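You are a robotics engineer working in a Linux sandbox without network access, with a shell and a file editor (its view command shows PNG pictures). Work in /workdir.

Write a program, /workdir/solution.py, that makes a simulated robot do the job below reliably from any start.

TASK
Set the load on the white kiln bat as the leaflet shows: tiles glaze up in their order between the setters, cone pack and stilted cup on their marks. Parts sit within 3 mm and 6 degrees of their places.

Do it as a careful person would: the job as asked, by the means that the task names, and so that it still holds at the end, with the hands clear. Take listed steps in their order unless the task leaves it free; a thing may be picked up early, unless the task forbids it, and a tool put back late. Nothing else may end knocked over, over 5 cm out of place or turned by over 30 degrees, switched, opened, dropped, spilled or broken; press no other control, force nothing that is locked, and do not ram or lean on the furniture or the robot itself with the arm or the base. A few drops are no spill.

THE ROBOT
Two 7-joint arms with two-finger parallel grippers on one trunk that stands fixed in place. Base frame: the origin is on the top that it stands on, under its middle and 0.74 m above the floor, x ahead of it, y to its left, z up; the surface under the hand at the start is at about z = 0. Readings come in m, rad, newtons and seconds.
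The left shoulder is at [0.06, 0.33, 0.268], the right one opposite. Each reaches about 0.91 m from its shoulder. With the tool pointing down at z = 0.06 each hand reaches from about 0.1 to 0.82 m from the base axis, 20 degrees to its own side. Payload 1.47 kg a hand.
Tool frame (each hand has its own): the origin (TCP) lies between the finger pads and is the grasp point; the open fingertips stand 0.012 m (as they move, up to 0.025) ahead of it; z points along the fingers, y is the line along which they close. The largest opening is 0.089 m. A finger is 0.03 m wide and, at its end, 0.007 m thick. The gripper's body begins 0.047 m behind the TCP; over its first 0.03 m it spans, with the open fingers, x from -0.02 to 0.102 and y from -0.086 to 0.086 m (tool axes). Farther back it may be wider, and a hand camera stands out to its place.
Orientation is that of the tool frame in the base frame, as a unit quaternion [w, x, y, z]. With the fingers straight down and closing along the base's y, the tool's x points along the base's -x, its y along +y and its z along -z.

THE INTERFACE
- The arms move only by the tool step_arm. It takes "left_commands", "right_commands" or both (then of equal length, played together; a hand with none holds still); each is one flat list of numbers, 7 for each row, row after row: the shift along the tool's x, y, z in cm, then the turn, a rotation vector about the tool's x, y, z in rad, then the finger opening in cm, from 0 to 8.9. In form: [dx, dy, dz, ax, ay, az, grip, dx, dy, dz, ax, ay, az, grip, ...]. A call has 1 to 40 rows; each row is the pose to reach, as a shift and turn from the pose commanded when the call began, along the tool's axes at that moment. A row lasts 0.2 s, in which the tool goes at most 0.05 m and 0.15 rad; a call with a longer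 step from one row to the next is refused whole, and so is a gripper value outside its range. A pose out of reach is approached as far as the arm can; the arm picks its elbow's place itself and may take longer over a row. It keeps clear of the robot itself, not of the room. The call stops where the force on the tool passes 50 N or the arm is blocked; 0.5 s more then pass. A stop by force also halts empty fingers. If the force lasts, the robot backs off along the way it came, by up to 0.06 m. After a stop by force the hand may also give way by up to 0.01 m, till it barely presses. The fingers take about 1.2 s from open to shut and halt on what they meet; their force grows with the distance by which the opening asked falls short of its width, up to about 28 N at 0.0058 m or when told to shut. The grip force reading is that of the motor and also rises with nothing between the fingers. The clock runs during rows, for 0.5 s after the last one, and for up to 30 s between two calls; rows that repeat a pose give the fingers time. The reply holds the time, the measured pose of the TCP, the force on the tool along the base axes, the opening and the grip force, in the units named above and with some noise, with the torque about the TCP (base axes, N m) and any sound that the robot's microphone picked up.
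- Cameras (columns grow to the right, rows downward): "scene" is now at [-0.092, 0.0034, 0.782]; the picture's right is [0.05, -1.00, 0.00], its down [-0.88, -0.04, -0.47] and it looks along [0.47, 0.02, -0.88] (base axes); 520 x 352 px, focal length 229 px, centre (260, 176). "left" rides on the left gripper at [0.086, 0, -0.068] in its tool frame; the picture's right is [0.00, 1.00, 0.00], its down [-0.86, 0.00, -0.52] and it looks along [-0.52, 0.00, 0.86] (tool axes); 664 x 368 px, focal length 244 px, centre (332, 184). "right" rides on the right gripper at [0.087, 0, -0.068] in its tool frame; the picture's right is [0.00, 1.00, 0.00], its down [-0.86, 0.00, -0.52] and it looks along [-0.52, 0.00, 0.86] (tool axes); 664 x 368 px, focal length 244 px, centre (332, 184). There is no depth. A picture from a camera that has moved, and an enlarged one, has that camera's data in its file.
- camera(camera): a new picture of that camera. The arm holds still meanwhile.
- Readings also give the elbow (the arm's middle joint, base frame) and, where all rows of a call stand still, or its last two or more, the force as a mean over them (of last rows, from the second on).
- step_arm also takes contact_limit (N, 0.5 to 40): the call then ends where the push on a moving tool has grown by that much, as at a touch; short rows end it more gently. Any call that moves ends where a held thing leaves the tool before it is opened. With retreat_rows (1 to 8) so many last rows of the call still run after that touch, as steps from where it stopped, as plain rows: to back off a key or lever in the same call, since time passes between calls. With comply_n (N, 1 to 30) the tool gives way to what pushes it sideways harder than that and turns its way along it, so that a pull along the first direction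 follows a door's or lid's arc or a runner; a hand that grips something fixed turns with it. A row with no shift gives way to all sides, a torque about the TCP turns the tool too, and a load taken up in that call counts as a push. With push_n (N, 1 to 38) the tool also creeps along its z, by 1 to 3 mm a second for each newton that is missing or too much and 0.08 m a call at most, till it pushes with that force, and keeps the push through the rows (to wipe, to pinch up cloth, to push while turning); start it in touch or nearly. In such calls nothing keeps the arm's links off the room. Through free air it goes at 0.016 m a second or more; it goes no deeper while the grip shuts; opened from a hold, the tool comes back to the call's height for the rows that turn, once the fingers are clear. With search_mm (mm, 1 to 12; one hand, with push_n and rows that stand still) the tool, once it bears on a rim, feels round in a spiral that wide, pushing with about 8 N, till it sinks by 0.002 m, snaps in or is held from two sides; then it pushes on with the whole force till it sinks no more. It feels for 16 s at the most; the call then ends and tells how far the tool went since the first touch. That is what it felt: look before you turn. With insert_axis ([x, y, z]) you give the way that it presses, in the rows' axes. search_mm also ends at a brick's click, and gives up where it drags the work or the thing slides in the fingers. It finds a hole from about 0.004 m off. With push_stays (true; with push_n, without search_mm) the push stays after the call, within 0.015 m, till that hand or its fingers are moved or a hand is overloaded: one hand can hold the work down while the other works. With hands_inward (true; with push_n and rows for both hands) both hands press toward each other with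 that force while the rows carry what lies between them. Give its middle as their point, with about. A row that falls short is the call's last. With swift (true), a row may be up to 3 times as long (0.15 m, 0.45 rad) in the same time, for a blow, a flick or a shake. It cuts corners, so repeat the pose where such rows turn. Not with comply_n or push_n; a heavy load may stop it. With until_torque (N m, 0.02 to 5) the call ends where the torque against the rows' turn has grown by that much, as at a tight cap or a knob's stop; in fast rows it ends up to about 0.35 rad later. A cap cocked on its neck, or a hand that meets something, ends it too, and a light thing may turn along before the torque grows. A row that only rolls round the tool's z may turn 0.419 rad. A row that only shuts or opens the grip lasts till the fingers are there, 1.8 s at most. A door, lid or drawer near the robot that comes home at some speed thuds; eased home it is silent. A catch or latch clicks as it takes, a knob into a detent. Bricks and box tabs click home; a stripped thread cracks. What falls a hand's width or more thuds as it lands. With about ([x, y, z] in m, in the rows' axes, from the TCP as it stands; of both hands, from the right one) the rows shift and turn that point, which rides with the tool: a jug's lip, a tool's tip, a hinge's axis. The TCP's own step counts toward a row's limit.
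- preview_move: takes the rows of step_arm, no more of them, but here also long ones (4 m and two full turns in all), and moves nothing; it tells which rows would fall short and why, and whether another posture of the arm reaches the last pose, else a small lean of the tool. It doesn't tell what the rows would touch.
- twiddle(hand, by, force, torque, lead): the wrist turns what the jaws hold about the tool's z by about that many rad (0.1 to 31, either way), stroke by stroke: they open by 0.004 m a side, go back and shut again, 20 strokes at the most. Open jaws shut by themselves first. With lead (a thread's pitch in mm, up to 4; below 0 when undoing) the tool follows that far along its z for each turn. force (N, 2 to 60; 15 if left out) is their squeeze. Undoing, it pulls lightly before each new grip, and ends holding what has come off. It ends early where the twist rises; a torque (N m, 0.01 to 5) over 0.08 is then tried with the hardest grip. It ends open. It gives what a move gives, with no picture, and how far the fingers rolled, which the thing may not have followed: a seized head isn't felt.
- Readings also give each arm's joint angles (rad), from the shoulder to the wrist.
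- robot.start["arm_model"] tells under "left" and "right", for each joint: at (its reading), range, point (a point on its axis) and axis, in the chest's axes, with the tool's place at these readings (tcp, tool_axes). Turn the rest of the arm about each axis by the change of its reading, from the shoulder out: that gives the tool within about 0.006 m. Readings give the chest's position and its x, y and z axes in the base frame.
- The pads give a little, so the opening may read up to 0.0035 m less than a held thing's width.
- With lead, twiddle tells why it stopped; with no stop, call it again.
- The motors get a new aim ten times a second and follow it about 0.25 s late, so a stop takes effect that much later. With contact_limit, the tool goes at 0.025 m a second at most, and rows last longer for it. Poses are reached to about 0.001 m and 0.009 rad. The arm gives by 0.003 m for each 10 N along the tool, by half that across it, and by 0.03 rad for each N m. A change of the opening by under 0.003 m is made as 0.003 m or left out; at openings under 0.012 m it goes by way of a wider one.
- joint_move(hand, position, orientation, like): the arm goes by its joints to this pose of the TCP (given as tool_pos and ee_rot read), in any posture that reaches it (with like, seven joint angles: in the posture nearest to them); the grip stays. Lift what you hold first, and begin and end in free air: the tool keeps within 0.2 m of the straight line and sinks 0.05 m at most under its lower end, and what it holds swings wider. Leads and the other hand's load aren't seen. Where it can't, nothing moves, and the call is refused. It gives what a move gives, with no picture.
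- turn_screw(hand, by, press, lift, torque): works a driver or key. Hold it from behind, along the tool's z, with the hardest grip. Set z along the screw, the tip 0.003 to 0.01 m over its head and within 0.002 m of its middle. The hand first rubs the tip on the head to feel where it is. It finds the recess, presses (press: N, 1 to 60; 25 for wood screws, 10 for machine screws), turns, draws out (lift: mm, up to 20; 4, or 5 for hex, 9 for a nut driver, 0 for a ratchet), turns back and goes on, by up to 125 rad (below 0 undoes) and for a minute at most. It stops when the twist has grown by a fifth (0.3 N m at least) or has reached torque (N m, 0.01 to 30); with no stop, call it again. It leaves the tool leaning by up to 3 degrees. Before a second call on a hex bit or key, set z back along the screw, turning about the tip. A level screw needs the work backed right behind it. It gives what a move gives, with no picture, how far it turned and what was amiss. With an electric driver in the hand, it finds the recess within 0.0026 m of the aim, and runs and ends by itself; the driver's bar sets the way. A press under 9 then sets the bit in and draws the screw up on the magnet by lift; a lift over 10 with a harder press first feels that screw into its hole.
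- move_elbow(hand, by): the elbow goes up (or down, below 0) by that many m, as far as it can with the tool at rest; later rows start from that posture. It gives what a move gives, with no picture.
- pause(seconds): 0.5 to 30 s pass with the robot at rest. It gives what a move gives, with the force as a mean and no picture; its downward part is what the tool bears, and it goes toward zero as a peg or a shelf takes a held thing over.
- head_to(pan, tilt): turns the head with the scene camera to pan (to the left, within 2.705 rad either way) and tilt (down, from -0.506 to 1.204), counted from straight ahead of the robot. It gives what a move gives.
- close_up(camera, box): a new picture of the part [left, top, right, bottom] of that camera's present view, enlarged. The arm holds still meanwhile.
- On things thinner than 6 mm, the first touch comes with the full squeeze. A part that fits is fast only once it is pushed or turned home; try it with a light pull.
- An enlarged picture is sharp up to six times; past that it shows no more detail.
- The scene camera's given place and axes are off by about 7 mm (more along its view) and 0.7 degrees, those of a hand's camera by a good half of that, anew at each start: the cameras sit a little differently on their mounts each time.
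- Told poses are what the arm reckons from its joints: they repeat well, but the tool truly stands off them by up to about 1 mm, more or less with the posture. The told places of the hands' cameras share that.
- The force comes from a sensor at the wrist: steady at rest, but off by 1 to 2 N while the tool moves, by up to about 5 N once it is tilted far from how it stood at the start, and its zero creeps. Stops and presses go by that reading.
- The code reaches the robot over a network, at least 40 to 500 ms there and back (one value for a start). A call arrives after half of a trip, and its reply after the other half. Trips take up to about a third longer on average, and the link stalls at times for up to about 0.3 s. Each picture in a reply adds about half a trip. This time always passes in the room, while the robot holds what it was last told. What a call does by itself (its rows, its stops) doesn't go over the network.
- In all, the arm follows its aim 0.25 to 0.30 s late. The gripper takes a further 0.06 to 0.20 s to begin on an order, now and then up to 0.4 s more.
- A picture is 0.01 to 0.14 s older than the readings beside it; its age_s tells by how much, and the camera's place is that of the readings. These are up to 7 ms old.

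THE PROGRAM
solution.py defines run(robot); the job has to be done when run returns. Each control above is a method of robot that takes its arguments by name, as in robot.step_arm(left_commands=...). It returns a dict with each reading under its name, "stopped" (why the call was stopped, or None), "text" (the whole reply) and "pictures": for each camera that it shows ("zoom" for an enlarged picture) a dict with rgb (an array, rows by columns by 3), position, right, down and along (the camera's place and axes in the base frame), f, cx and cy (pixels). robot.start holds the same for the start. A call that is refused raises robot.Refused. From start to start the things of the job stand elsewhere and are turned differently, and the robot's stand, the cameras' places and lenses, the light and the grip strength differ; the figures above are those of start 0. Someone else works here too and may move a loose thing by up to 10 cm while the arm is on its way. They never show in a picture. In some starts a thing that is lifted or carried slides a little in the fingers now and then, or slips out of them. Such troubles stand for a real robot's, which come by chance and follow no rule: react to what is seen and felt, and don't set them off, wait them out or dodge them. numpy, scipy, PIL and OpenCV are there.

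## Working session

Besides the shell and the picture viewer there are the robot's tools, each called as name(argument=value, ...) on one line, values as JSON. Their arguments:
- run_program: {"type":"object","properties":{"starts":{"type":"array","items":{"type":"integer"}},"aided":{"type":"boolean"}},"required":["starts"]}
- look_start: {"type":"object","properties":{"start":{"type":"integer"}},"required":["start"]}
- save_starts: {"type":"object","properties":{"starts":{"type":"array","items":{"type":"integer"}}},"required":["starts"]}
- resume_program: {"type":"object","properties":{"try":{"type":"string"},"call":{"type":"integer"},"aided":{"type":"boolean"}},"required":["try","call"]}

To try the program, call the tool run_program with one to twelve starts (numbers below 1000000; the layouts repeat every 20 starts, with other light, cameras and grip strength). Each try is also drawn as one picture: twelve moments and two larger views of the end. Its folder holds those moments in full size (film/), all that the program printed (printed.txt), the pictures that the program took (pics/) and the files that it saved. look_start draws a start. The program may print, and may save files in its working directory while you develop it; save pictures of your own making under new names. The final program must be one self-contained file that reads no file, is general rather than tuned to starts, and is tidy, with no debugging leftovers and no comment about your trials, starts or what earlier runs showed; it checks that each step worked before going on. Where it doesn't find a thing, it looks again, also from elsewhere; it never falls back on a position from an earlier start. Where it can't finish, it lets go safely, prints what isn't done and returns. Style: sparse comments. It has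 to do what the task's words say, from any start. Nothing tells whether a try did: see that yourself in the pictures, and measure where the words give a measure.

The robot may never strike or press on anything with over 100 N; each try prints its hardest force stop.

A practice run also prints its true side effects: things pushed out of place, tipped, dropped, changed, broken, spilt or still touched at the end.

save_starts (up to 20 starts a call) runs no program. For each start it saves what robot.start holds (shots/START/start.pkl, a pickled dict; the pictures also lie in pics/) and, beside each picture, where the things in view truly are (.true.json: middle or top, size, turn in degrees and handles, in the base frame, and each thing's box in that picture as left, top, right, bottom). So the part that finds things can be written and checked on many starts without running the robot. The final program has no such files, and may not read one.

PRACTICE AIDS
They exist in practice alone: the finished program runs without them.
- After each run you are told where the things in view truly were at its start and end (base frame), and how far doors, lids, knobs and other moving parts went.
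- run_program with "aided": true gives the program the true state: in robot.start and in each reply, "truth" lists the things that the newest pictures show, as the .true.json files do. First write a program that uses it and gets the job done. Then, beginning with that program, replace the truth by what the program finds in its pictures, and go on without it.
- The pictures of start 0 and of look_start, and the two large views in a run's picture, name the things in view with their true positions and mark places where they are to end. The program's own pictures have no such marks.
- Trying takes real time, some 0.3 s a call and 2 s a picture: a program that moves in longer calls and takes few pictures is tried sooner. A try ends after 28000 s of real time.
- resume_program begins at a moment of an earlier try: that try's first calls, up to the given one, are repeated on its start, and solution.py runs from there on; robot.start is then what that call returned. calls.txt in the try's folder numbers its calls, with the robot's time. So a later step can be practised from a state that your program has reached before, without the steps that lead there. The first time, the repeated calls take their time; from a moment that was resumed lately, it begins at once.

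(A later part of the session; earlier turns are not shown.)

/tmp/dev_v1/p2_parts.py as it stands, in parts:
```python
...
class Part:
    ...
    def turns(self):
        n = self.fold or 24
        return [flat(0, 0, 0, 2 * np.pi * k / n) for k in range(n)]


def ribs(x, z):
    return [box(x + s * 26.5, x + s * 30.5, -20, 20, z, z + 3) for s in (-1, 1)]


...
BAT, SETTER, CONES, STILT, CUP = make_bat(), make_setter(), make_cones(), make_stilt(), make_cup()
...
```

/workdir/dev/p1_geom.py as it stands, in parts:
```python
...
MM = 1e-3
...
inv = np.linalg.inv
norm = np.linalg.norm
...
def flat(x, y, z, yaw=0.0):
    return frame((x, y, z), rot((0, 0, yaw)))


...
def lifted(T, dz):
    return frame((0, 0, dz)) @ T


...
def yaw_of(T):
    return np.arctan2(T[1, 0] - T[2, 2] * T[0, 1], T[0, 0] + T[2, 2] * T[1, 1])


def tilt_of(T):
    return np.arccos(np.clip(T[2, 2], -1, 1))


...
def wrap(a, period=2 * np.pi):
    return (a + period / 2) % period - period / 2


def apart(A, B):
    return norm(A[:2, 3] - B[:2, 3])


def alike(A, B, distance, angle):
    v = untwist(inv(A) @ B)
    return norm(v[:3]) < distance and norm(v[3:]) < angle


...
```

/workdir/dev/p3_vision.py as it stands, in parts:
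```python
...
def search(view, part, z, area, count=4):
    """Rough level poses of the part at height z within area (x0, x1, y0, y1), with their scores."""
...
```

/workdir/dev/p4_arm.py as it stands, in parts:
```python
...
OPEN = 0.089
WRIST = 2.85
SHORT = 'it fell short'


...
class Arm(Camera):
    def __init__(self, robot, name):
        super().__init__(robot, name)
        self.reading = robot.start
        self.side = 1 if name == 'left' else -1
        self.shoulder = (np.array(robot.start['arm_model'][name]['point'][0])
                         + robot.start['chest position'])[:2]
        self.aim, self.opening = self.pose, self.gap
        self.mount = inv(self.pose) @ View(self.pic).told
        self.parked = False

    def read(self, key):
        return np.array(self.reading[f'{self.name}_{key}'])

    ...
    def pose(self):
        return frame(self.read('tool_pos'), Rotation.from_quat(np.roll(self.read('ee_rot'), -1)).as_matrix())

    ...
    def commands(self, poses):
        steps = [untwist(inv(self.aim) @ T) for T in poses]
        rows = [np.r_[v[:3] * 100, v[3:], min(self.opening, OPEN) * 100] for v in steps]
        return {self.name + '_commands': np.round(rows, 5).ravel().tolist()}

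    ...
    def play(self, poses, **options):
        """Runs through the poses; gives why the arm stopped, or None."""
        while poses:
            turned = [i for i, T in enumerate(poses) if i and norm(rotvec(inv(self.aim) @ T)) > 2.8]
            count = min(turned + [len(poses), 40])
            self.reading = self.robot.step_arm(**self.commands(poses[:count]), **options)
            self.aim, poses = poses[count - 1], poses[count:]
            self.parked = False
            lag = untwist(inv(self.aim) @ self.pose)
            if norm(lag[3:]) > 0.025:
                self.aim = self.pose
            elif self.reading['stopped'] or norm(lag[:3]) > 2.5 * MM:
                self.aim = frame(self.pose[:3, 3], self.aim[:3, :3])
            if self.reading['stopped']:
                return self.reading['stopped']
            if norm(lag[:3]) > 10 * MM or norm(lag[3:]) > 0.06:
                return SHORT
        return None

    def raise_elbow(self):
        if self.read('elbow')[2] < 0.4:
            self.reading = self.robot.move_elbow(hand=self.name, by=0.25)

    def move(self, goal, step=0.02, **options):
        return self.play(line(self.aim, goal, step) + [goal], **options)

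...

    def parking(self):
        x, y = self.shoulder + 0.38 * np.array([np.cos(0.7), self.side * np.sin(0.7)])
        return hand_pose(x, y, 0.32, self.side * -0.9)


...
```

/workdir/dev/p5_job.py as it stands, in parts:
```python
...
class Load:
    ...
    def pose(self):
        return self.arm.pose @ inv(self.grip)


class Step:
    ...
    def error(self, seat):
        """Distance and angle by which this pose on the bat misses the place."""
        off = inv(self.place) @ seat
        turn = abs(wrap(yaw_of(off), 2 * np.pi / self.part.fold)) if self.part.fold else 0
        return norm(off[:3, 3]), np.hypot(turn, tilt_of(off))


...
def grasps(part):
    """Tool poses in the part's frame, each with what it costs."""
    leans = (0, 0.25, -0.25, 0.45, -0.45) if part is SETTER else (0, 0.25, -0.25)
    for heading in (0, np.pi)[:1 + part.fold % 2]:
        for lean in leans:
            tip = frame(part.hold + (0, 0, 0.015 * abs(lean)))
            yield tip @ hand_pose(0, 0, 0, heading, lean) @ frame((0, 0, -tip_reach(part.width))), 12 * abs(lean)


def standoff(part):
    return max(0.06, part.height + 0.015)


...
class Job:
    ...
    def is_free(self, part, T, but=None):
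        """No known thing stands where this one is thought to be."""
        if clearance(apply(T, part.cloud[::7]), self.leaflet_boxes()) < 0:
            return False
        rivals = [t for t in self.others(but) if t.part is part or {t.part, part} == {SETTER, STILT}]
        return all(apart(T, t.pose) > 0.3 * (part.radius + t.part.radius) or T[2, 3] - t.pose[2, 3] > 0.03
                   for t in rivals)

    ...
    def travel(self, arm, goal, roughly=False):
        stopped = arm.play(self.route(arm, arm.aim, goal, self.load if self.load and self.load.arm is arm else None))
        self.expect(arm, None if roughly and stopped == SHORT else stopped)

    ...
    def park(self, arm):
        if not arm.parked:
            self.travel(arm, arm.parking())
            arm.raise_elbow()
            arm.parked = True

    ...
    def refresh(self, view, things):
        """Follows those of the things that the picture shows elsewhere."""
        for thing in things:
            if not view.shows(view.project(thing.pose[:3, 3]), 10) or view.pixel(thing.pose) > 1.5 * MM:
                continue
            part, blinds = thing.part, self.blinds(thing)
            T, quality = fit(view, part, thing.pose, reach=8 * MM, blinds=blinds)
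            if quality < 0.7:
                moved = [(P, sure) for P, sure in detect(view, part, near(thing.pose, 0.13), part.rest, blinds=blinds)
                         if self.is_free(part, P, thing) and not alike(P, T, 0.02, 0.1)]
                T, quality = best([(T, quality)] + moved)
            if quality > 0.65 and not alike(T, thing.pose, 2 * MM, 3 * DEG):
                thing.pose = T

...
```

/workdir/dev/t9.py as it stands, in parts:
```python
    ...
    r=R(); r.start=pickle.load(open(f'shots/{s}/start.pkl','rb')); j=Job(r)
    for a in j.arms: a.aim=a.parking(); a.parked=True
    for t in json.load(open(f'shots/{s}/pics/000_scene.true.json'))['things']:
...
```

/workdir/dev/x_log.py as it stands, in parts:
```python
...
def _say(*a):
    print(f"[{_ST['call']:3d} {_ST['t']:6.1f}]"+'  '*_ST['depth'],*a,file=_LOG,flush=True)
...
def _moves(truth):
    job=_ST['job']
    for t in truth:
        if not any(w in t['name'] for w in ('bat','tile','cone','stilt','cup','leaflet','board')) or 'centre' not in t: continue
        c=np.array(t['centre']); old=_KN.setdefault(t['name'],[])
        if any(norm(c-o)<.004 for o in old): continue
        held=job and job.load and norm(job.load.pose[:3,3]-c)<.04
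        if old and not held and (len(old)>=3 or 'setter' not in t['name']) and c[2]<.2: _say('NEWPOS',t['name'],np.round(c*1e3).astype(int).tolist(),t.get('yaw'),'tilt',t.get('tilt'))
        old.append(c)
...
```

```bash
cd /workdir && awk '/attempt stilt/{f=1} f' runs/010_start4/log.txt | cut -c1-200 | head -120
```

```text
[164  304.9] > attempt stilt step
[164  304.9]   > approach stilt(375.6,-231.2,12.0 y30.0 t0.0) (273.9,-92.7,28.0 y-89.9 t0.0)
[165  313.7]     l 35r->(350.3,574.8,320.0 y-51.6 t0.0) lag[-2.8, 2.2, 1.2, 0.0, 0.1, -0.1] gap38.0 F[0.1, 0.2, 0.3]   [0.0, -0.4, -0.6, 2.1, -0.2, 1.4, -1.4]
[167  318.7]     r 21r->(372.8,-236.0,97.6 y150.0 t0.0) lag[1.5, -0.4, -0.4, 0.0, 0.1, -0.2] gap57.1 F[0.1, 0.0, -0.2]   [1.3, -0.5, -1.1, 2.7, -0.6, 0.8, -1.9]
[169  318.7]     < measure  stilt(375.3,-230.6,12.0 y30.2 t0.0)q0.99,0.99,0.99 TRUE[379, -230, 20] y-90.0 t0 
[169  318.7]   < approach plan(right c3.3 G(0.0,5.5,25.6 y0.0 t0.0) o[57. 57.] 120->-120)  
[170  323.9]     r 18r->(372.6,-235.3,37.6 y150.2 t0.0) lag[1.8, -0.9, -0.5, 0.0, 0.1, -0.0] gap57.1 F[0.1, 0.2, -0.4] {'contact_limit': 5}  [1.6, -0.2, -1.4, 2.7, -0.5, 0.5, -2.0]
[171  325.9]     r 2r->(372.6,-235.3,37.6 y150.2 t0.0) lag[1.9, -0.8, -0.6, 0.0, 0.1, -0.0] gap40.9 F[0.1, 0.0, -0.1]   
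[173  328.0]     r 6r->(372.6,-235.3,57.6 y150.2 t0.0) lag[1.6, -1.0, -0.4, -0.1, 0.1, -0.0] gap40.9 F[0.0, 0.1, -0.7]   
[173  328.0]   < pick  q0.82,0.83 grip[-1.7, 0.4, -0.6, -0.0, 0.1, 2.0] bias[0.3, -0.0, 0.3, 0.0, -0.0, 0.0] 
[174  332.5]   NEWPOS three point stilt [276, -92, 71] -90.0 tilt 0
[174  332.5]   r 19r->(269.8,-96.2,89.2 y148.1 t0.1) lag[1.7, -1.3, -0.5, 0.0, 0.5, -0.0] gap40.9 F[0.2, 0.1, -0.6]   [1.5, -0.4, -0.8, 2.8, -0.4, 0.7, -1.5]
[175  332.5]   < regauge  q0.80,0.80 free[0.3, 0.1, -0.1, 0.0, -0.1, 0.1] used[-0.0, 0.1, -0.3, 0.0, -0.0, 0.0](271.4,-92.9,63.2 y150.1 t0.5) TRUE[276, -92, 71] y-90.0 t0 
[176  332.5]     < sight_bat (298.0,-25.5,28.0 y-89.9 t0.0) q0.98 
[176  332.5]   < sight_place (274.1,-93.6,28.0 y-89.9 t0.0) q0.98 
[177  335.4]     r 8r->(270.1,-97.0,66.5 y148.1 t0.1) lag[1.3, -2.0, -0.6, -0.1, 0.0, 0.0] gap40.9 F[0.1, 0.1, -0.6] {'contact_limit': 4}  
[178  338.1]     r 13r->(270.1,-97.0,48.5 y148.1 t0.1) lag[1.9, -1.3, -5.6, -0.1, 0.0, 0.0] gap40.9 F[-0.1, -0.1, 0.2] {'contact_limit': 3} STOP stopped in row 10 (right hand): the force on the tool c
[178  338.1]   < lower True  
[179  339.6]   r 2r->(267.8,-97.1,54.1 y148.1 t0.1) lag[0.1, 0.1, 0.0, -0.1, 0.0, 0.0] gap57.1 F[-0.1, 0.2, -0.3]   
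[180  342.0]   r 9r->(267.8,-97.1,114.1 y148.1 t0.1) lag[-0.2, 0.2, 0.1, -0.1, 0.0, 0.0] gap57.1 F[0.1, 0.0, -0.5]   
[181  342.0]     < sight_bat (298.1,-25.3,28.0 y-89.8 t0.0) q0.99 
[182  342.0]     < measure  stilt(272.0,-93.5,28.0 y150.1 t0.0)q0.99,1.00,1.00 TRUE[276, -93, 36] y-90.0 t0 
[182  342.0]   ! inspect Mishap('the stilt sits 2.4 mm and 0.0 degrees off')
[182  342.0] ! attempt Mishap('the stilt sits 2.4 mm and 0.0 degrees off')
[182  342.0] > recover
[183  345.3]   r 9r->(267.8,-97.1,174.1 y148.1 t0.1) lag[-0.7, 0.1, -0.3, -0.1, 0.0, 0.0] gap57.1 F[0.1, 0.0, -0.6]   
[183  345.3] > attempt stilt step
[183  345.3]   > approach stilt(272.0,-93.5,28.0 y150.1 t0.0) (274.4,-93.4,28.0 y-89.8 t0.0)
[185  348.1]     r 8r->(274.3,-101.2,116.6 y150.1 t14.3) lag[-0.7, 0.3, -0.3, 0.2, 0.2, -0.2] gap57.1 F[-0.5, 0.1, -0.1]   
[187  348.1]     < measure  stilt(272.2,-93.5,28.0 y150.0 t0.0)q1.00,1.00,1.00 TRUE[276, -93, 36] y-90.0 t0 
[187  348.1]   < approach plan(right c3.3 G(-5.9,5.5,28.6 y0.0 t14.3) o[57. 57.] 0->-120)  
[188  353.4]     r 18r->(274.6,-101.2,56.6 y150.0 t14.3) lag[-0.6, -0.2, -0.1, 0.2, 0.3, -0.3] gap57.1 F[-0.5, 0.0, -0.1] {'contact_limit': 5}  [1.9, -0.3, -1.2, 2.7, -0.0, 0.6, -1.9]
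[189  355.4]     r 2r->(274.6,-101.2,56.6 y150.0 t14.3) lag[-0.6, -0.1, -0.3, 0.2, 0.4, -0.3] gap41.3 F[-0.5, 0.0, 0.0]   
[191  357.6]     r 6r->(274.6,-101.2,76.6 y150.0 t14.3) lag[-0.3, 0.2, -0.2, 0.2, 0.3, -0.3] gap40.9 F[-0.5, 0.1, -0.6]   
[191  357.6]   < pick  q0.92,0.89 grip[-0.3, -0.0, -0.1, -0.1, 0.4, -2.4] bias[0.2, 0.0, 0.2, 0.0, -0.5, 0.0] 
[192  359.2]   r 5r->(277.0,-100.9,91.7 y152.6 t14.7) lag[-0.5, 0.2, -0.2, 0.0, 0.3, -0.0] gap40.9 F[-0.5, 0.2, -0.5]   
[193  359.2]   < regauge  q0.94,0.97 free[-0.4, 0.4, -0.6, 0.0, 0.4, 0.1] used[-0.0, 0.4, -0.0, -0.0, 0.0, 0.1](274.6,-93.8,63.1 y150.3 t0.3) TRUE[278, -93, 71] y-90.0 t0 
[194  359.2]     < sight_bat (298.0,-25.5,28.0 y-89.5 t0.0) q0.94 
[194  359.2]   < sight_place (274.6,-93.7,28.0 y-89.5 t0.0) q0.94 
[195  362.6]     r 8r->(277.5,-100.8,68.7 y152.8 t14.7) lag[-0.0, -0.3, -0.2, 0.1, 0.3, -0.1] gap38.3 F[-0.6, 0.3, -0.2] {'contact_limit': 4}  
[196  364.5]     r 12r->(277.5,-100.8,50.7 y152.8 t14.7) lag[2.5, 0.2, -11.8, 0.1, 0.3, -0.1] gap38.3 F[-0.3, -0.2, 0.5] {'contact_limit': 3} STOP stopped in row 6 (right hand): the force on the tool 
[197  365.8]     r 10r->(277.5,-100.8,50.7 y152.8 t14.7) lag[2.5, 0.4, -11.8, 0.1, 0.3, -0.1] gap38.3 F[-0.4, 0.1, 0.5] {'contact_limit': 3} STOP stopped in row 3 (right hand): the force on the tool c
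[197  365.8]   < lower False  
[198  367.6]   r 6r->(278.2,-100.7,82.8 y152.8 t14.7) lag[-0.1, -0.5, 0.6, 0.1, 0.3, -0.1] gap38.3 F[-0.5, 0.1, -0.3]   
[199  368.9]   r 3r->(277.5,-100.8,91.7 y152.8 t14.7) lag[-0.4, -0.3, 0.0, 0.1, 0.3, -0.1] gap38.3 F[-0.4, 0.2, -0.4]   
[200  368.9]   < regauge  q0.55,0.55,0.52,0.45,0.47,0.55,0.39,0.54,0.55,0.44,0.32,0.15, free[-0.2, -0.3, 1.9, 0.0, 3.6, 0.1] used[-0.2, -0.3, 1.9, 0.0, 3.6, 0.1](275.0,-94.0,64.8 y150.8 t3.3) TRUE[281
[201  368.9]     < sight_bat (298.1,-25.5,28.0 y-89.5 t0.0) q0.95 
[201  368.9]   < sight_place (274.7,-93.7,28.0 y-89.5 t0.0) q0.95 
[202  371.2]   r 3r->(278.7,-101.8,89.4 y152.7 t18.3) lag[0.3, 0.0, 0.6, 0.3, 0.0, -0.2] gap38.3 F[-0.3, 0.3, -0.2]   
[203  371.2]   < regauge  q0.45,0.47,0.52,0.42,0.50,0.48,0.42,0.50,0.45,0.44,0.33,0.19, free[-1.5, -0.2, -0.9, 0.0, 0.8, 0.2] used[-2.7, -0.4, -2.8, 0.0, 2.6, 0.1](276.8,-94.6,59.7 y150.9 t2.6) TRUE[2
[204  371.2]     < sight_bat (298.5,-25.7,28.0 y-89.8 t0.0) q0.96 
[204  371.2]   < sight_place (274.8,-93.8,28.0 y-89.8 t0.0) q0.96 
[205  374.6]     r 8r->(277.3,-101.5,69.0 y152.3 t20.8) lag[-0.1, -0.1, 0.4, -0.1, -0.0, -0.3] gap38.3 F[-0.4, 0.1, -0.1] {'contact_limit': 4}  
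[206  376.9]     r 13r->(277.3,-101.5,51.0 y152.3 t20.8) lag[3.2, -0.0, -8.4, -0.2, -0.1, -0.3] gap38.3 F[-0.6, 0.4, 0.6] {'contact_limit': 3} STOP stopped in row 8 (right hand): the force on the tool
[207  378.1]     r 8r->(277.3,-101.5,51.0 y152.3 t20.8) lag[3.4, 0.0, -8.3, -0.2, 0.0, -0.4] gap38.3 F[-0.9, 0.2, 0.7] {'contact_limit': 3} STOP stopped in row 3 (right hand): the force on the tool ch
[207  378.1]   < lower False  
[208  379.9]   r 6r->(277.1,-101.4,80.0 y152.3 t20.8) lag[-0.1, -0.1, 0.1, 0.1, 0.3, -0.2] gap38.3 F[-0.5, 0.2, -0.2]   
[209  381.6]   r 5r->(277.3,-101.5,92.0 y152.3 t20.8) lag[-0.0, -0.2, 0.4, 0.1, 0.3, -0.2] gap38.3 F[-0.6, 0.3, -0.4]   
[210  381.6]   < regauge  q0.53,0.13,0.54,0.47,0.53,0.48,0.48,0.46,0.53,0.48,0.49,0.48, free[-0.7, -0.0, -1.5, 0.0, 1.0, -0.0] used[-1.5, -0.2, -2.9, 0.0, 1.0, -0.1](275.8,-94.3,59.7 y150.3 t0.7) TRUE
[211  381.6]     < sight_bat (298.2,-25.7,28.0 y-89.7 t0.0) q0.94 
[211  381.6]   < sight_place (274.6,-93.8,28.0 y-89.7 t0.0) q0.94 
[212  385.0]     r 8r->(276.2,-101.3,71.8 y152.6 t21.9) lag[0.2, -0.2, -0.0, -0.0, 0.0, -0.1] gap38.3 F[-0.4, 0.2, -0.3] {'contact_limit': 4}  
[213  387.4]     r 12r->(276.2,-101.3,53.8 y152.6 t21.9) lag[2.2, 0.4, -5.8, -0.1, 0.2, -0.1] gap38.3 F[-0.9, 0.4, 1.0] {'contact_limit': 3} STOP stopped in row 9 (right hand): the force on the tool c
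[213  387.4]   < lower True  
[214  388.9]   r 2r->(276.5,-101.1,60.0 y152.6 t21.9) lag[0.6, -0.7, 0.2, -0.1, 0.2, -0.1] gap57.1 F[-0.5, 0.1, -0.1]   
[215  391.4]   r 9r->(276.5,-101.1,120.0 y152.6 t21.9) lag[0.7, -0.2, -0.2, -0.1, 0.2, -0.1] gap57.1 F[-0.7, 0.3, 0.0]   
[216  391.4]     < sight_bat (298.3,-25.5,28.0 y-89.7 t0.0) q0.98 
[217  391.4]     < measure  stilt(274.8,-91.9,28.0 y145.2 t0.0)q0.98,0.98,0.98 TRUE[278, -92, 36] y-95.0 t0 
[217  391.4]   ! inspect Mishap('the stilt sits 1.7 mm and 5.1 degrees off')
[217  391.4] ! attempt Mishap('the stilt sits 1.7 mm and 5.1 degrees off')
[217  391.4] > recover
[218  394.6]   r 9r->(276.5,-101.1,180.0 y152.6 t21.9) lag[0.7, -0.2, -0.2, -0.1, 0.2, -0.1] gap57.1 F[-0.8, 0.1, -0.3]   
[218  394.6] > attempt stilt step
[218  394.6]   > approach stilt(274.8,-91.9,28.0 y145.2 t0.0) (274.6,-93.6,28.0 y-89.7 t0.0)
[220  397.3]     r 8r->(276.5,-99.7,116.6 y145.2 t14.3) lag[0.0, -0.4, -0.1, 0.2, 0.1, -0.1] gap57.1 F[-0.3, 0.2, 0.0]   
[222  397.3]     < measure  stilt(274.5,-91.7,28.0 y145.2 t0.0)q1.00,1.00,1.00 TRUE[278, -92, 36] y-95.0 t0 
[222  397.3]   < approach plan(right c3.3 G(-5.9,5.5,28.6 y0.0 t14.3) o[57. 57.] 0->-120)  
[223  402.4]     r 17r->(276.2,-99.5,56.6 y145.2 t14.3) lag[0.4, -0.2, -0.2, 0.2, 0.1, -0.1] gap57.1 F[-0.3, 0.4, -0.2] {'contact_limit': 5}  [1.8, -0.2, -1.1, 2.7, 0.0, 0.6, -1.9]
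[224  404.6]     r 2r->(276.2,-99.5,56.6 y145.2 t14.3) lag[0.3, 0.1, -0.4, 0.0, 0.2, -0.1] gap40.3 F[-0.9, -0.2, 2.7]   
[226  406.8]     r 6r->(276.2,-99.5,76.6 y145.2 t14.3) lag[0.5, -0.4, 0.0, -0.0, 0.1, -0.1] gap38.9 F[-0.4, 0.3, -0.5]   
[226  406.8]   < pick  q0.80,0.78 grip[-1.0, -0.1, -0.5, 0.0, 0.2, -2.1] bias[0.2, 0.0, 0.2, 0.0, -0.4, 0.0] 
[227  408.9]   r 7r->(276.5,-100.9,92.1 y152.4 t14.6) lag[0.4, -0.2, -0.1, 0.0, 0.3, -0.2] gap38.9 F[-0.3, 0.3, -0.5]   
[228  408.9]   < regauge  q0.52,0.52,0.54,0.47,0.51,0.52,0.64,0.47,0.52,0.65,0.28,0.28, free[-2.5, -0.3, -2.0, 0.0, 3.4, -0.2] used[1.2, -1.0, 0.0, 0.5, -7.0, -0.2](273.5,-92.0,63.2 y150.2 t7.3) TRUE[
[229  408.9]     < sight_bat (298.2,-25.5,28.0 y-89.7 t0.0) q0.97 
[229  408.9]   < sight_place (274.6,-93.7,28.0 y-89.7 t0.0) q0.97 
[230  411.6]   r 5r->(273.9,-100.9,92.6 y152.7 t7.6) lag[-0.3, 0.0, -0.1, 0.3, 0.2, -0.0] gap38.9 F[-0.1, 0.3, -0.5]   
[231  411.6]   < regauge  q0.39,0.52,0.41,0.44,0.52,0.47,0.64,0.52,0.39,0.65,0.49,0.56, free[-0.8, -0.1, 0.8, 0.0, 6.4, -0.2] used[0.0, -0.2, -1.2, 0.0, 0.0, -0.2](274.8,-93.7,61.9 y150.2 t0.4) TRUE[2
[232  411.6]     < sight_bat (297.9,-25.2,28.0 y-89.8 t0.0) q0.99 
[232  411.6]   < sight_place (274.2,-93.3,28.0 y-89.8 t0.0) q0.99 
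[233  415.0]     r 8r->(273.3,-100.7,70.8 y152.8 t7.6) lag[0.6, -0.7, -0.4, 0.3, 0.2, 0.1] gap38.9 F[0.1, 0.3, -0.4] {'contact_limit': 4}  
[234  417.0]     r 12r->(273.3,-100.7,52.8 y152.8 t7.6) lag[1.6, 0.1, -10.0, 0.3, 0.2, 0.1] gap38.9 F[0.0, 0.0, 0.0] {'contact_limit': 3} STOP stopped in row 7 (right hand): the force on the tool chan
[235  418.3]     r 9r->(273.3,-100.7,52.8 y152.8 t7.6) lag[1.6, 0.3, -9.9, 0.2, 0.3, -0.0] gap38.9 F[0.0, 0.2, 0.4] {'contact_limit': 3} STOP stopped in row 3 (right hand): the force on the tool chang
[235  418.3]   < lower False  
[236  420.2]   r 6r->(273.2,-100.3,82.8 y152.8 t7.6) lag[0.3, -0.0, 0.4, 0.3, 0.2, 0.1] gap38.9 F[0.0, 0.3, -0.7]   
[237  421.4]   r 3r->(273.3,-100.7,93.8 y152.8 t7.6) lag[-0.1, 0.0, 0.3, 0.3, 0.2, 0.1] gap38.9 F[0.0, 0.2, -0.7]   
[238  421.4]   < regauge  q0.60,0.54,0.53,0.37,0.60,0.65,0.56,0.55,0.60,0.60,0.35,0.28, free[-0.2, 0.2, 1.1, 0.0, 1.0, -0.1] used[0.0, 0.2, 0.9, 0.0, 0.0, -0.1](274.0,-93.5,63.6 y150.1 t0.4) TRUE[279,
[239  421.4]     < sight_bat (298.4,-25.5,28.0 y-89.8 t0.0) q0.99 
[239  421.4]   < sight_place (274.6,-93.6,28.0 y-89.8 t0.0) q0.99 
[240  424.8]     r 8r->(273.8,-100.8,69.9 y152.8 t7.6) lag[0.0, -0.4, -0.1, 0.3, 0.2, 0.1] gap38.9 F[0.0, 0.3, -0.5] {'contact_limit': 4}  
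[241  426.8]     r 12r->(273.8,-100.8,51.9 y152.8 t7.6) lag[1.2, 0.1, -11.0, 0.3, 0.3, -0.0] gap38.9 F[-0.3, 0.1, 0.5] {'contact_limit': 3} STOP stopped in row 7 (right hand): the force on the tool ch
[242  428.1]     r 9r->(273.8,-100.8,51.9 y152.8 t7.6) lag[1.2, 0.2, -11.1, 0.3, 0.3, -0.0] gap38.9 F[0.0, 0.2, 0.5] {'contact_limit': 3} STOP stopped in row 3 (right hand): the force on the tool chan
[242  428.1]   < lower False  
[243  430.0]   r 6r->(274.1,-100.8,83.0 y152.8 t7.6) lag[0.2, -0.4, -0.1, 0.2, 0.2, 0.1] gap38.9 F[-0.2, 0.1, -0.7]   
[244  431.2]   r 3r->(273.8,-100.8,92.9 y152.8 t7.6) lag[0.2, -0.7, -0.1, 0.3, 0.2, 0.1] gap38.9 F[-0.1, 0.2, -0.6]   
[245  431.2]   < regauge  q0.66,0.54,0.54,0.51,0.49,0.65,0.67,0.54,0.66,0.67,0.29,0.30, free[-0.6, 0.1, -0.2, 0.0, 2.0, -0.2] used[-0.0, 0.1, -0.2, -0.0, 0.0, -0.1](273.9,-94.3,62.9 y150.0 t0.4) TRUE[
[246  431.2]     < sight_bat (298.1,-25.5,28.0 y-89.7 t0.0) q0.99 
[246  431.2]   < sight_place (274.4,-93.6,28.0 y-89.7 t0.0) q0.99 
[247  434.6]     r 8r->(273.7,-100.8,70.1 y153.0 t7.6) lag[0.1, -0.6, 0.4, 0.1, -0.1, -0.2] gap38.9 F[0.0, 0.2, -0.6] {'contact_limit': 4}  
[248  436.5]     r 12r->(273.7,-100.8,52.1 y153.0 t7.6) lag[1.6, 0.2, -10.9, 0.1, -0.1, -0.2] gap38.9 F[-0.4, 0.1, 0.5] {'contact_limit': 3} STOP stopped in row 6 (right hand): the force on the tool c
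[249  437.7]     r 9r->(273.7,-100.8,52.1 y153.0 t7.6) lag[1.9, 0.2, -10.8, 0.1, -0.1, -0.2] gap38.9 F[-0.3, 0.4, 0.4] {'contact_limit': 3} STOP stopped in row 3 (right hand): the force on the tool ch
[249  437.7]   < lower False  
[250  439.6]   r 6r->(273.4,-100.5,83.1 y153.0 t7.6) lag[-0.3, -0.7, -0.3, 0.1, -0.1, -0.2] gap38.9 F[0.0, 0.4, -0.3]   
[251  440.9]   r 3r->(273.7,-100.8,93.1 y153.0 t7.6) lag[-0.6, -0.1, -0.3, 0.2, 0.2, -0.3] gap38.9 F[-0.1, 0.1, -0.5]   
[252  440.9]   < regauge  q0.64,0.55,0.48,0.46,0.57,0.65,0.57,0.53,0.64,0.59,0.33,0.28, free[-0.3, -0.3, 0.4, 0.0, 1.8, -0.2] used[-0.8, -0.3, -0.0, 0.0, 2.5, -0.3](275.6,-94.2,63.1 y150.3 t2.3) TRUE[
[253  440.9]     < sight_bat (298.2,-25.2,28.0 y-89.7 t0.0) q0.99 
[253  440.9]   < sight_place (274.5,-93.3,28.0 y-89.7 t0.0) q0.99 
[254  444.2]     r 8r->(274.1,-101.0,70.0 y153.3 t10.1) lag[-0.7, -0.3, 0.1, 0.3, 0.2, -0.1] gap38.9 F[-0.2, 0.3, -0.4] {'contact_limit': 4}  
[255  446.5]     r 13r->(274.1,-101.0,52.0 y153.3 t10.1) lag[1.0, -0.4, -9.6, 0.2, 0.2, 0.0] gap38.9 F[-0.3, -0.1, 0.8] {'contact_limit': 3} STOP stopped in row 8 (right hand): the force on the tool c
[256  447.7]     r 8r->(274.1,-101.0,52.0 y153.3 t10.1) lag[1.0, -0.1, -9.7, 0.2, 0.2, 0.0] gap38.9 F[-0.1, 0.0, 0.5] {'contact_limit': 3} STOP stopped in row 3 (right hand): the force on the tool cha
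[256  447.7]   < lower False  
```

```bash
cd /workdir && awk '/attempt cup/{f=1} f' runs/010_start4/log.txt | cut -c1-330 | head -8; echo; awk '/attempt cup/{f=1} f' runs/010_start9/log.txt | cut -c1-200 | head -24; echo; sed -n '/^\[17[0-9]/p' runs/010_start18/log.txt | cut -c1-200; grep -h "STOP" runs/010_start18/log.txt | head -1 | cut -c1-400; grep -n "stopped" dev/x_log.py | head -3
```

```text
[269  462.8] > attempt cup step
[269  462.8]   > approach cup(425.6,-316.2,12.0 y-0.0 t0.0) (274.4,-93.5,43.0 y-89.7 t0.0)
[270  462.8]     PREVIEW right hand would fall short: row 8, 9, 10, 11, 12, 13, 14, 15, 16, 17, 18, 19, 20, 21, 22, 23, 24, 25, 26, 27, 28, 29, 30, 31, 32, 33, 34, 35, 36, 37, 38, 39, 40 (row 8: joint 2, 7 at its end (1 is at the shoulder); short by 0.009
[272  469.1]     r 15r->(425.6,-316.2,123.5 y120.0 t0.0) lag[0.3, 0.6, 0.5, 0.1, 0.1, -0.1] gap66.3 F[0.2, 0.1, -0.2]   [1.1, -0.3, -1.0, 2.6, -0.4, 0.8, -1.7]
[274  469.1]     < measure  cup(425.6,-315.7,12.0 y-0.0 t0.0)q0.97,0.97,0.97 TRUE[425, -315, 36] y-90.0 t0 
[274  469.1]   < approach plan(right c0.9 G(0.0,0.0,48.5 y0.0 t0.0) o[67. 67.] 120->-135)  cpu2.4
[275  474.6]     r 18r->(425.6,-315.7,60.5 y120.0 t0.0) lag[0.1, 0.5, 0.7, -0.0, 0.2, 0.0] gap66.3 F[0.2, 0.2, -0.3] {'contact_limit': 5}  [1.3, -0.0, -1.3, 2.6, -0.1, 0.5, -2.0]
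[276  476.1]     r 2r->(425.6,-315.7,60.5 y120.0 t0.0) lag[0.1, 0.5, 0.6, 0.1, 0.1, -0.1] gap52.5 F[-0.2, 0.2, 0.6]   

[184  354.6] > attempt cup step
[184  354.6]   > approach cup(386.9,-264.8,12.0 y0.0 t0.0) (236.3,-38.4,43.0 y-88.1 t0.0)
[185  364.0]     l 34r->(350.7,574.8,320.0 y-51.6 t0.0) lag[-1.5, -1.0, 3.3, 0.0, 0.4, -0.1] gap56.9 F[0.1, -0.1, 0.2]   [0.3, -0.5, -0.8, 2.1, -0.4, 1.4, -1.3]
[187  369.2]     r 21r->(386.9,-264.8,123.5 y-45.0 t0.0) lag[0.9, -1.2, -0.1, -0.3, 0.1, -0.2] gap65.9 F[-0.4, 0.5, 0.2]   [0.3, -0.3, -0.1, 2.7, -0.1, 0.8, 1.0]
[189  369.2]     < measure  cup(387.6,-263.4,12.0 y0.0 t0.0)q1.00,0.98,0.98 TRUE[388, -264, 36] y152.0 t0 
[189  369.2]   < approach plan(right c0.1 G(0.0,0.0,48.5 y0.0 t0.0) o[67. 67.] -45->30)  cpu1.8
[190  375.2]     r 18r->(387.6,-263.4,60.5 y-45.0 t0.0) lag[0.8, -1.1, -0.5, -0.2, 0.1, -0.1] gap65.9 F[-0.1, 0.2, 0.1] {'contact_limit': 5}  [0.3, -0.1, -0.1, 2.7, -0.0, 0.5, 1.0]
[191  376.9]     r 2r->(387.6,-263.4,60.5 y-45.0 t0.0) lag[0.8, -1.1, -0.7, -0.2, 0.1, 0.4] gap53.4 F[-0.6, 0.3, 0.6]   
[193  379.3]     NEWPOS teal unfired cup [390, -263, 56] 152.0 tilt 0
[193  379.3]     r 6r->(387.6,-263.4,80.5 y-45.0 t0.0) lag[1.4, -1.4, -0.7, -0.2, 0.1, 0.4] gap53.4 F[-0.4, 0.6, -0.9]   
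[193  379.3]   < pick  q0.82,0.85 grip[-0.9, 0.2, -0.7, 0.2, 0.1, 0.4] bias[-0.6, -0.0, -0.7, 0.0, -0.0, -0.0] 
[194  385.1]   NEWPOS teal unfired cup [239, -38, 102] 139.0 tilt 0
[194  385.1]   r 25r->(236.7,-39.1,127.2 y-58.5 t0.2) lag[0.6, -2.0, 0.1, 0.1, 0.1, 0.1] gap53.4 F[-0.4, 0.4, -0.7]   [0.7, -0.3, 0.4, 2.6, 0.1, 0.8, 1.9]
[195  385.1]   < regauge  q0.88,0.89 free[-0.6, 0.3, -0.2, 0.0, 0.1, -0.0] used[-0.0, 0.4, 0.5, 0.0, 0.0, -0.0](238.8,-37.8,78.4 y-58.2 t0.1) TRUE[239, -38, 102] y139.0 t0 
[196  385.1]     < sight_bat (258.1,31.6,28.0 y-87.8 t0.0) q0.99 
[196  385.1]   < sight_place (236.7,-37.3,43.0 y-87.8 t0.0) q0.99 
[197  388.4]     r 8r->(236.7,-38.2,103.7 y-58.2 t0.2) lag[1.3, -1.8, 0.3, 0.1, 0.1, 0.3] gap53.0 F[-0.2, 0.7, -1.0] {'contact_limit': 4}  
[198  390.9]     r 13r->(236.7,-38.2,85.7 y-58.2 t0.2) lag[0.6, -2.2, -6.6, 0.1, 0.1, 0.3] gap53.0 F[0.0, 0.1, 0.6] {'contact_limit': 3} STOP stopped in row 9 (right hand): the force on the tool chang
[198  390.9]   < lower True  
[199  392.5]   r 2r->(238.9,-37.5,92.3 y-58.2 t0.2) lag[0.0, 0.0, 0.0, 0.1, 0.1, 0.3] gap67.1 F[-0.1, 0.3, 0.0]   
[200  395.1]   r 9r->(238.9,-37.5,155.3 y-58.2 t0.2) lag[0.5, 0.5, 0.0, 0.1, 0.1, 0.3] gap67.1 F[-0.2, 0.4, -0.2]   
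[201  395.1]     < sight_bat (258.2,31.2,28.0 y-87.9 t0.0) q0.99 
[202  395.1]     < measure  cup(239.0,-37.2,43.0 y-57.8 t0.0)q0.98,0.96 TRUE[239, -38, 67] y134.0 t0 
[202  395.1]   ! inspect Mishap('the cup sits 2.2 mm and 0.0 degrees off')

[170  349.8]     r 6r->(370.9,165.9,64.6 y92.1 t0.0) lag[-0.6, 0.2, -0.7, 0.1, -0.2, 0.2] gap50.0 F[-0.3, 0.7, -0.2]   
[170  349.8]   < pick  q0.83,0.86 grip[0.3, -0.1, -0.1, -0.1, -0.2, -0.0] bias[0.5, -0.0, 0.3, -0.0, -0.9, -0.1] 
[171  354.5]   NEWPOS pink unfired tile [231, 175, 177] -88.0 tilt 0
[171  354.5]   r 20r->(230.3,175.0,195.7 y92.2 t0.3) lag[0.1, 0.4, -0.1, 0.1, -0.2, -0.3] gap50.0 F[-0.2, 0.9, 0.1]   [1.1, 0.2, 0.1, 1.8, -0.0, 1.1, -0.3]
[172  354.5]   < regauge  q0.89,0.87 free[0.2, 0.2, -0.2, 0.0, -0.2, 0.0] used[0.0, 0.2, -0.3, 0.0, 0.0, 0.2](230.5,175.3,170.8 y92.6 t0.3) TRUE[231, 174, 177] y-88.0 t0 
[173  354.5]   < sight_place (230.4,175.2,136.0 y-87.8 t0.0) q0.99 
[174  357.3]     r 8r->(230.6,175.0,173.0 y92.0 t0.3) lag[0.3, -0.1, -0.1, 0.1, -0.2, 0.1] gap50.0 F[-0.4, 0.7, -0.1] {'contact_limit': 4}  
[175  359.1]     r 13r->(230.6,175.0,155.0 y92.0 t0.3) lag[0.1, 0.1, -12.3, 0.1, -0.4, 0.1] gap50.0 F[-0.4, 0.7, 1.1] {'contact_limit': 3} STOP stopped in row 6 (right hand): the force on the tool cha
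[176  360.6]     r 10r->(230.6,175.0,155.0 y92.0 t0.3) lag[0.1, 0.2, -12.3, 0.1, -0.4, 0.1] gap50.0 F[-0.3, 0.6, 1.4] {'contact_limit': 3} STOP stopped in row 4 (right hand): the force on the tool cha
[176  360.6]   < lower False  
[177  362.5]   r 6r->(230.8,175.2,187.3 y92.0 t0.3) lag[0.1, 0.2, -0.2, 0.1, -0.2, 0.2] gap50.0 F[-0.3, 0.6, 0.1]   
[178  363.8]   r 3r->(230.6,175.0,196.0 y92.0 t0.3) lag[0.1, 0.3, -0.1, 0.1, -0.2, 0.1] gap50.0 F[-0.6, 0.4, -0.2]   
[179  363.8]   < regauge  q0.89,0.89 free[0.5, 0.0, -6.2, 0.0, -1.0, -0.2] used[0.0, 0.1, -6.6, 0.0, -0.0, -0.0](230.6,175.2,164.5 y92.0 t0.3) TRUE[231, 174, 171] y-88.0 t0 
[ 52  140.8]     r 12r->(229.8,174.8,46.8 y92.0 t0.3) lag[0.2, 0.5, -6.1, 0.0, 0.0, -0.2] gap50.0 F[-0.4, 0.6, 0.8] {'contact_limit': 3} STOP stopped in row 9 (right hand): the force on the tool changed by as much as was asked; the  [1.4, 0.5, -0.1, 2.0, 0.1, 0.7, -0.4]
32:            if n=='move_elbow': _say('ELBOW',np.round(r[k['hand']+'_joint angles'],1).tolist(),r['stopped'])
```

```bash
cd /workdir && cat > dev/t15.py <<'E'
import re,glob,numpy as np
np.set_printoptions(precision=2,suppress=True,linewidth=200)
rows=[];picks=[]
for f in glob.glob('runs/0[01][089]_*/log.txt'):
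    L=[l for l in open(f) if 'lag[' in l]
    lag=lambda l:np.array(eval(re.search(r'lag(\[[^\]]*\])',l)[1]))
    tilt=lambda l:float(re.search(r' t([\d.]+)\)',l)[1])
    for i,l in enumerate(L):
        if "'contact_limit': 4" in l and tilt(l)<3 and 'STOP' not in l: rows.append([lag(L[i-2]),lag(L[i-1]),lag(l),lag(L[i+1])])
        if "'contact_limit': 5" in l and tilt(l)<3 and 'STOP' not in l: picks.append([lag(L[i-1]),lag(l)])
R=np.array(rows);print(R.shape, R.std(0))
for name,ax in (('xy',[0,1]),('rot',[3,4,5])):
    X=np.concatenate([R[:,1:3,a] for a in ax]); y=np.concatenate([R[:,3,a] for a in ax])
    c=np.linalg.lstsq(X,y,rcond=None)[0]; print(name,'contact on hover,+12',c,y.std(),(y-X@c).std())
    X=np.concatenate([R[:,1:2,a] for a in ax]); y=np.concatenate([R[:,2,a] for a in ax])
    c=np.linalg.lstsq(X,y,rcond=None)[0]; print(name,'+12 on hover',c,y.std(),(y-X@c).std())
P=np.array(picks)
for name,ax in (('xy',[0,1]),('z',[2]),('rot',[3,4,5])):
    X=np.concatenate([P[:,0:1,a] for a in ax]); y=np.concatenate([P[:,1,a] for a in ax])
    c=np.linalg.lstsq(X,y,rcond=None)[0]; print(name,'pick',c,y.std(),(y-X@c).std())
E
python3 dev/t15.py; grep -rh "commanded pose" runs/00[3-6]*/printed.txt | head -3 | cut -c1-700
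```

```text
(98, 4, 6) [[0.59 0.65 0.57 0.16 0.19 0.2 ]
 [0.6  0.74 0.78 0.15 0.17 0.2 ]
 [0.46 0.53 0.6  0.14 0.18 0.22]
 [0.49 0.54 0.75 0.12 0.16 0.22]]
xy contact on hover,+12 [0.1 0.7] 0.5353854675998573 0.352750551490262
xy +12 on hover [0.46] 0.4949947307028364 0.3865641702558365
rot contact on hover,+12 [0.02 0.85] 0.17851667446918884 0.07684498001580058
rot +12 on hover [0.75] 0.18815273874766242 0.13245823433073034
xy pick [0.68] 0.5938657361733837 0.39719029529667604
z pick [0.59] 0.6593507363545386 0.4861425719959292
rot pick [0.71] 0.18828624824088216 0.12056687592515723
64.8 r [ 0.393  -0.091   0.0416] err [0.8 0.1 3.5] [-0.     0.    -0.005] stopped in row 7 (right hand): the force on the tool changed by as much as was asked; the commanded pose now lies on the row's line, as far along as the tool got [-0.1, 0.0, 0.4] 0.05 27.3 [0.232, 0.164, 0.379, 2.464, -0.122, 0.527, 2.321]
stopped in row 7 (right hand): the force on the tool changed by as much as was asked; the commanded pose now lies on the row's line, as far along as the tool got
97.9 r [ 0.234  -0.206   0.0578] err [0.4 0.1 7. ] [ 0.  0. -0.] stopped in row 6 (right hand): the force on the tool changed by as much as was asked; the commanded pose now lies on the row's line, as far along as the tool got [0.0, 0.1, -1.8] 0.05 26.6 [0.356, -0.667, 0.394, 3.11, 0.38, 0.696, 1.895]
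```

```bash
cd /workdir && python3 - <<'E'
p='dev/p4_arm.py'; s=open(p).read()
old=s[s.index("            self.reading = self.robot.step_arm("):s.index("    def raise_elbow(")]
new='''            self.reading = self.robot.step_arm(**self.commands(poses[:count]), **options)
            self.parked = False
            if self.reading['stopped']:
                return self.reading['stopped']
            if not alike(self.pose, poses[count - 1], 10 * MM, 0.06):
                self.cramped = True
                return SHORT
            poses = poses[count:]
        return None

'''
s=s.replace(old,new)
s=s.replace("        self.aim, self.opening = self.pose, self.gap\n","        self.opening = self.gap\n")
s=s.replace("        self.parked = False\n\n    def read(","        self.parked = self.cramped = False\n\n    def read(")
s=s.replace("self.aim","self.pose")
s=s.replace('''    def parking(self):''','''    def rise(self, height):
        return self.move(lifted(self.pose, height), 0.012)

    def unwind(self):
        """Goes by the joints to an upright posture over the parking place."""
        self.rise(max(0.36 - self.pose[2, 3], 0))
        T = lifted(self.parking(), 0.04)
        quaternion = np.roll(Rotation.from_matrix(T[:3, :3]).as_quat(), 1)
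        self.reading = self.robot.joint_move(hand=self.name, position=T[:3, 3].tolist(),
                                             orientation=quaternion.tolist(), like=UPRIGHT)
        self.cramped = False

    def parking(self):''')
s=s.replace("WRIST = 2.85\n","WRIST = 2.85\nUPRIGHT = [-0.7, -0.35, 0.0, 2.1, 0.0, 1.4, -1.6]\n")
open(p,'w').write(s)

p='dev/p5_job.py'; s=open(p).read()
s=s.replace("arm.aim","arm.pose")
s=s.replace("leans = (0, 0.25, -0.25, 0.45, -0.45) if part is SETTER else (0, 0.25, -0.25)","leans = {SETTER: (0, 0.25, -0.25, 0.45, -0.45), STILT: (0,)}.get(part, (0, 0.25, -0.25))")
s=s.replace('''            self.travel(arm, arm.parking())
            arm.raise_elbow()
''','''            if not arm.cramped:
                self.travel(arm, arm.parking(), roughly=True)
            if arm.cramped:
                arm.unwind()
            arm.raise_elbow()
''')
s=s.replace('''                if arm.pose[2, 3] < 0.2:
                    arm.move(lifted(arm.pose, 0.06), 0.012)
''','''                if arm.pose[2, 3] < 0.2:
                    arm.rise(0.06)
                if arm.cramped:
                    self.park(arm)
''')
s=s.replace("load.arm.move(lifted(load.arm.pose, standoff(load.part)), 0.012)","load.arm.rise(standoff(load.part))")
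s=s.replace("if self.is_free(part, P, thing) and not alike(P, T, 0.02, 0.1)]","if self.is_free(part, P, thing) and (apart(P, thing.pose) > 0.02 or part.turn(inv(P) @ thing.pose) > 0.1)]")
s=s.replace('''        turn = abs(wrap(yaw_of(off), 2 * np.pi / self.part.fold)) if self.part.fold else 0
        return norm(off[:3, 3]), np.hypot(turn, tilt_of(off))''','''        return norm(off[:3, 3]), self.part.turn(off)''')
open(p,'w').write(s)
p='dev/p2_parts.py'; s=open(p).read()
s=s.replace('''        return [flat(0, 0, 0, 2 * np.pi * k / n) for k in range(n)]
''','''        return [flat(0, 0, 0, 2 * np.pi * k / n) for k in range(n)]

    def turn(self, T):
        """The angle by which this pose turns the part, its symmetry aside."""
        return np.hypot(wrap(yaw_of(T), 2 * np.pi / self.fold) if self.fold else 0, tilt_of(T))
''')
open(p,'w').write(s)
s=open('dev/t9.py').read().replace("a.aim=a.parking(); a.parked=True","a.parked=True"); open('dev/t9.py','w').write(s)
p='dev/x_log.py'; s=open(p).read()
s=s.replace("held=job and job.load and norm(job.load.pose[:3,3]-c)<.04","held=job and job.load and (job.load.part.name.split()[0] in t['name'])")
s=s.replace("if n=='move_elbow':","if n in('move_elbow','joint_move'):").replace("_say('ELBOW',","_say('ELBOW',n,")
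open(p,'w').write(s)
E
grep -n "aim" dev/p*.py dev/x_log.py; ./build.sh; python3 dev/t9.py | grep -E "DETOUR|sti:.[4-9]|sti:.[0-9][0-9]|Error"
cat > dev/rep.sh <<'E'
#!/bin/bash
cd /workdir; for d in $(ls -d runs/$1_start* | sort -t t -k3 -n); do echo "== $d $(grep SEAT $d/log.txt | grep -oE 'err [0-9.]+mm' | cut -c5-7 | tr '\n' ' ')"; grep -E "NEWPOS|PREVIEW|ELBOW|REFUSED|SOUND|\] +! attempt|< lower False|< refresh.*\+[0-9][0-9]|> detour|fell short" $d/log.txt | cut -c1-${2:-170}; done
E
chmod +x dev/rep.sh
```

```text
1549 solution.py
2 blu:r1@180 set:l1@0 yel:l1@0 set:l1@0 gre:l1@0 set:r1@180 pin:l1@0 con:l2@0 sti:l4@60 cup:r2@-135 1.2
14 blu:r1@0 set:r1@0 yel:r1@0 set:l2@180 gre:l1@180 set:l1@180 pin:l1@180 con:r3@0 sti:r4@-120 cup:r1@15 1.2
17 blu:r1@180 set:r2@180 yel:l1@0 set:l2@0 gre:l1@0 set:l1@0 pin:l1@0 DETOUR cone pack(229.0,-225.0,12.0) yaw 0.0 tilt 0.0 con:l2@0 sti:r3@-120 cup:r2@-135 5.4
```

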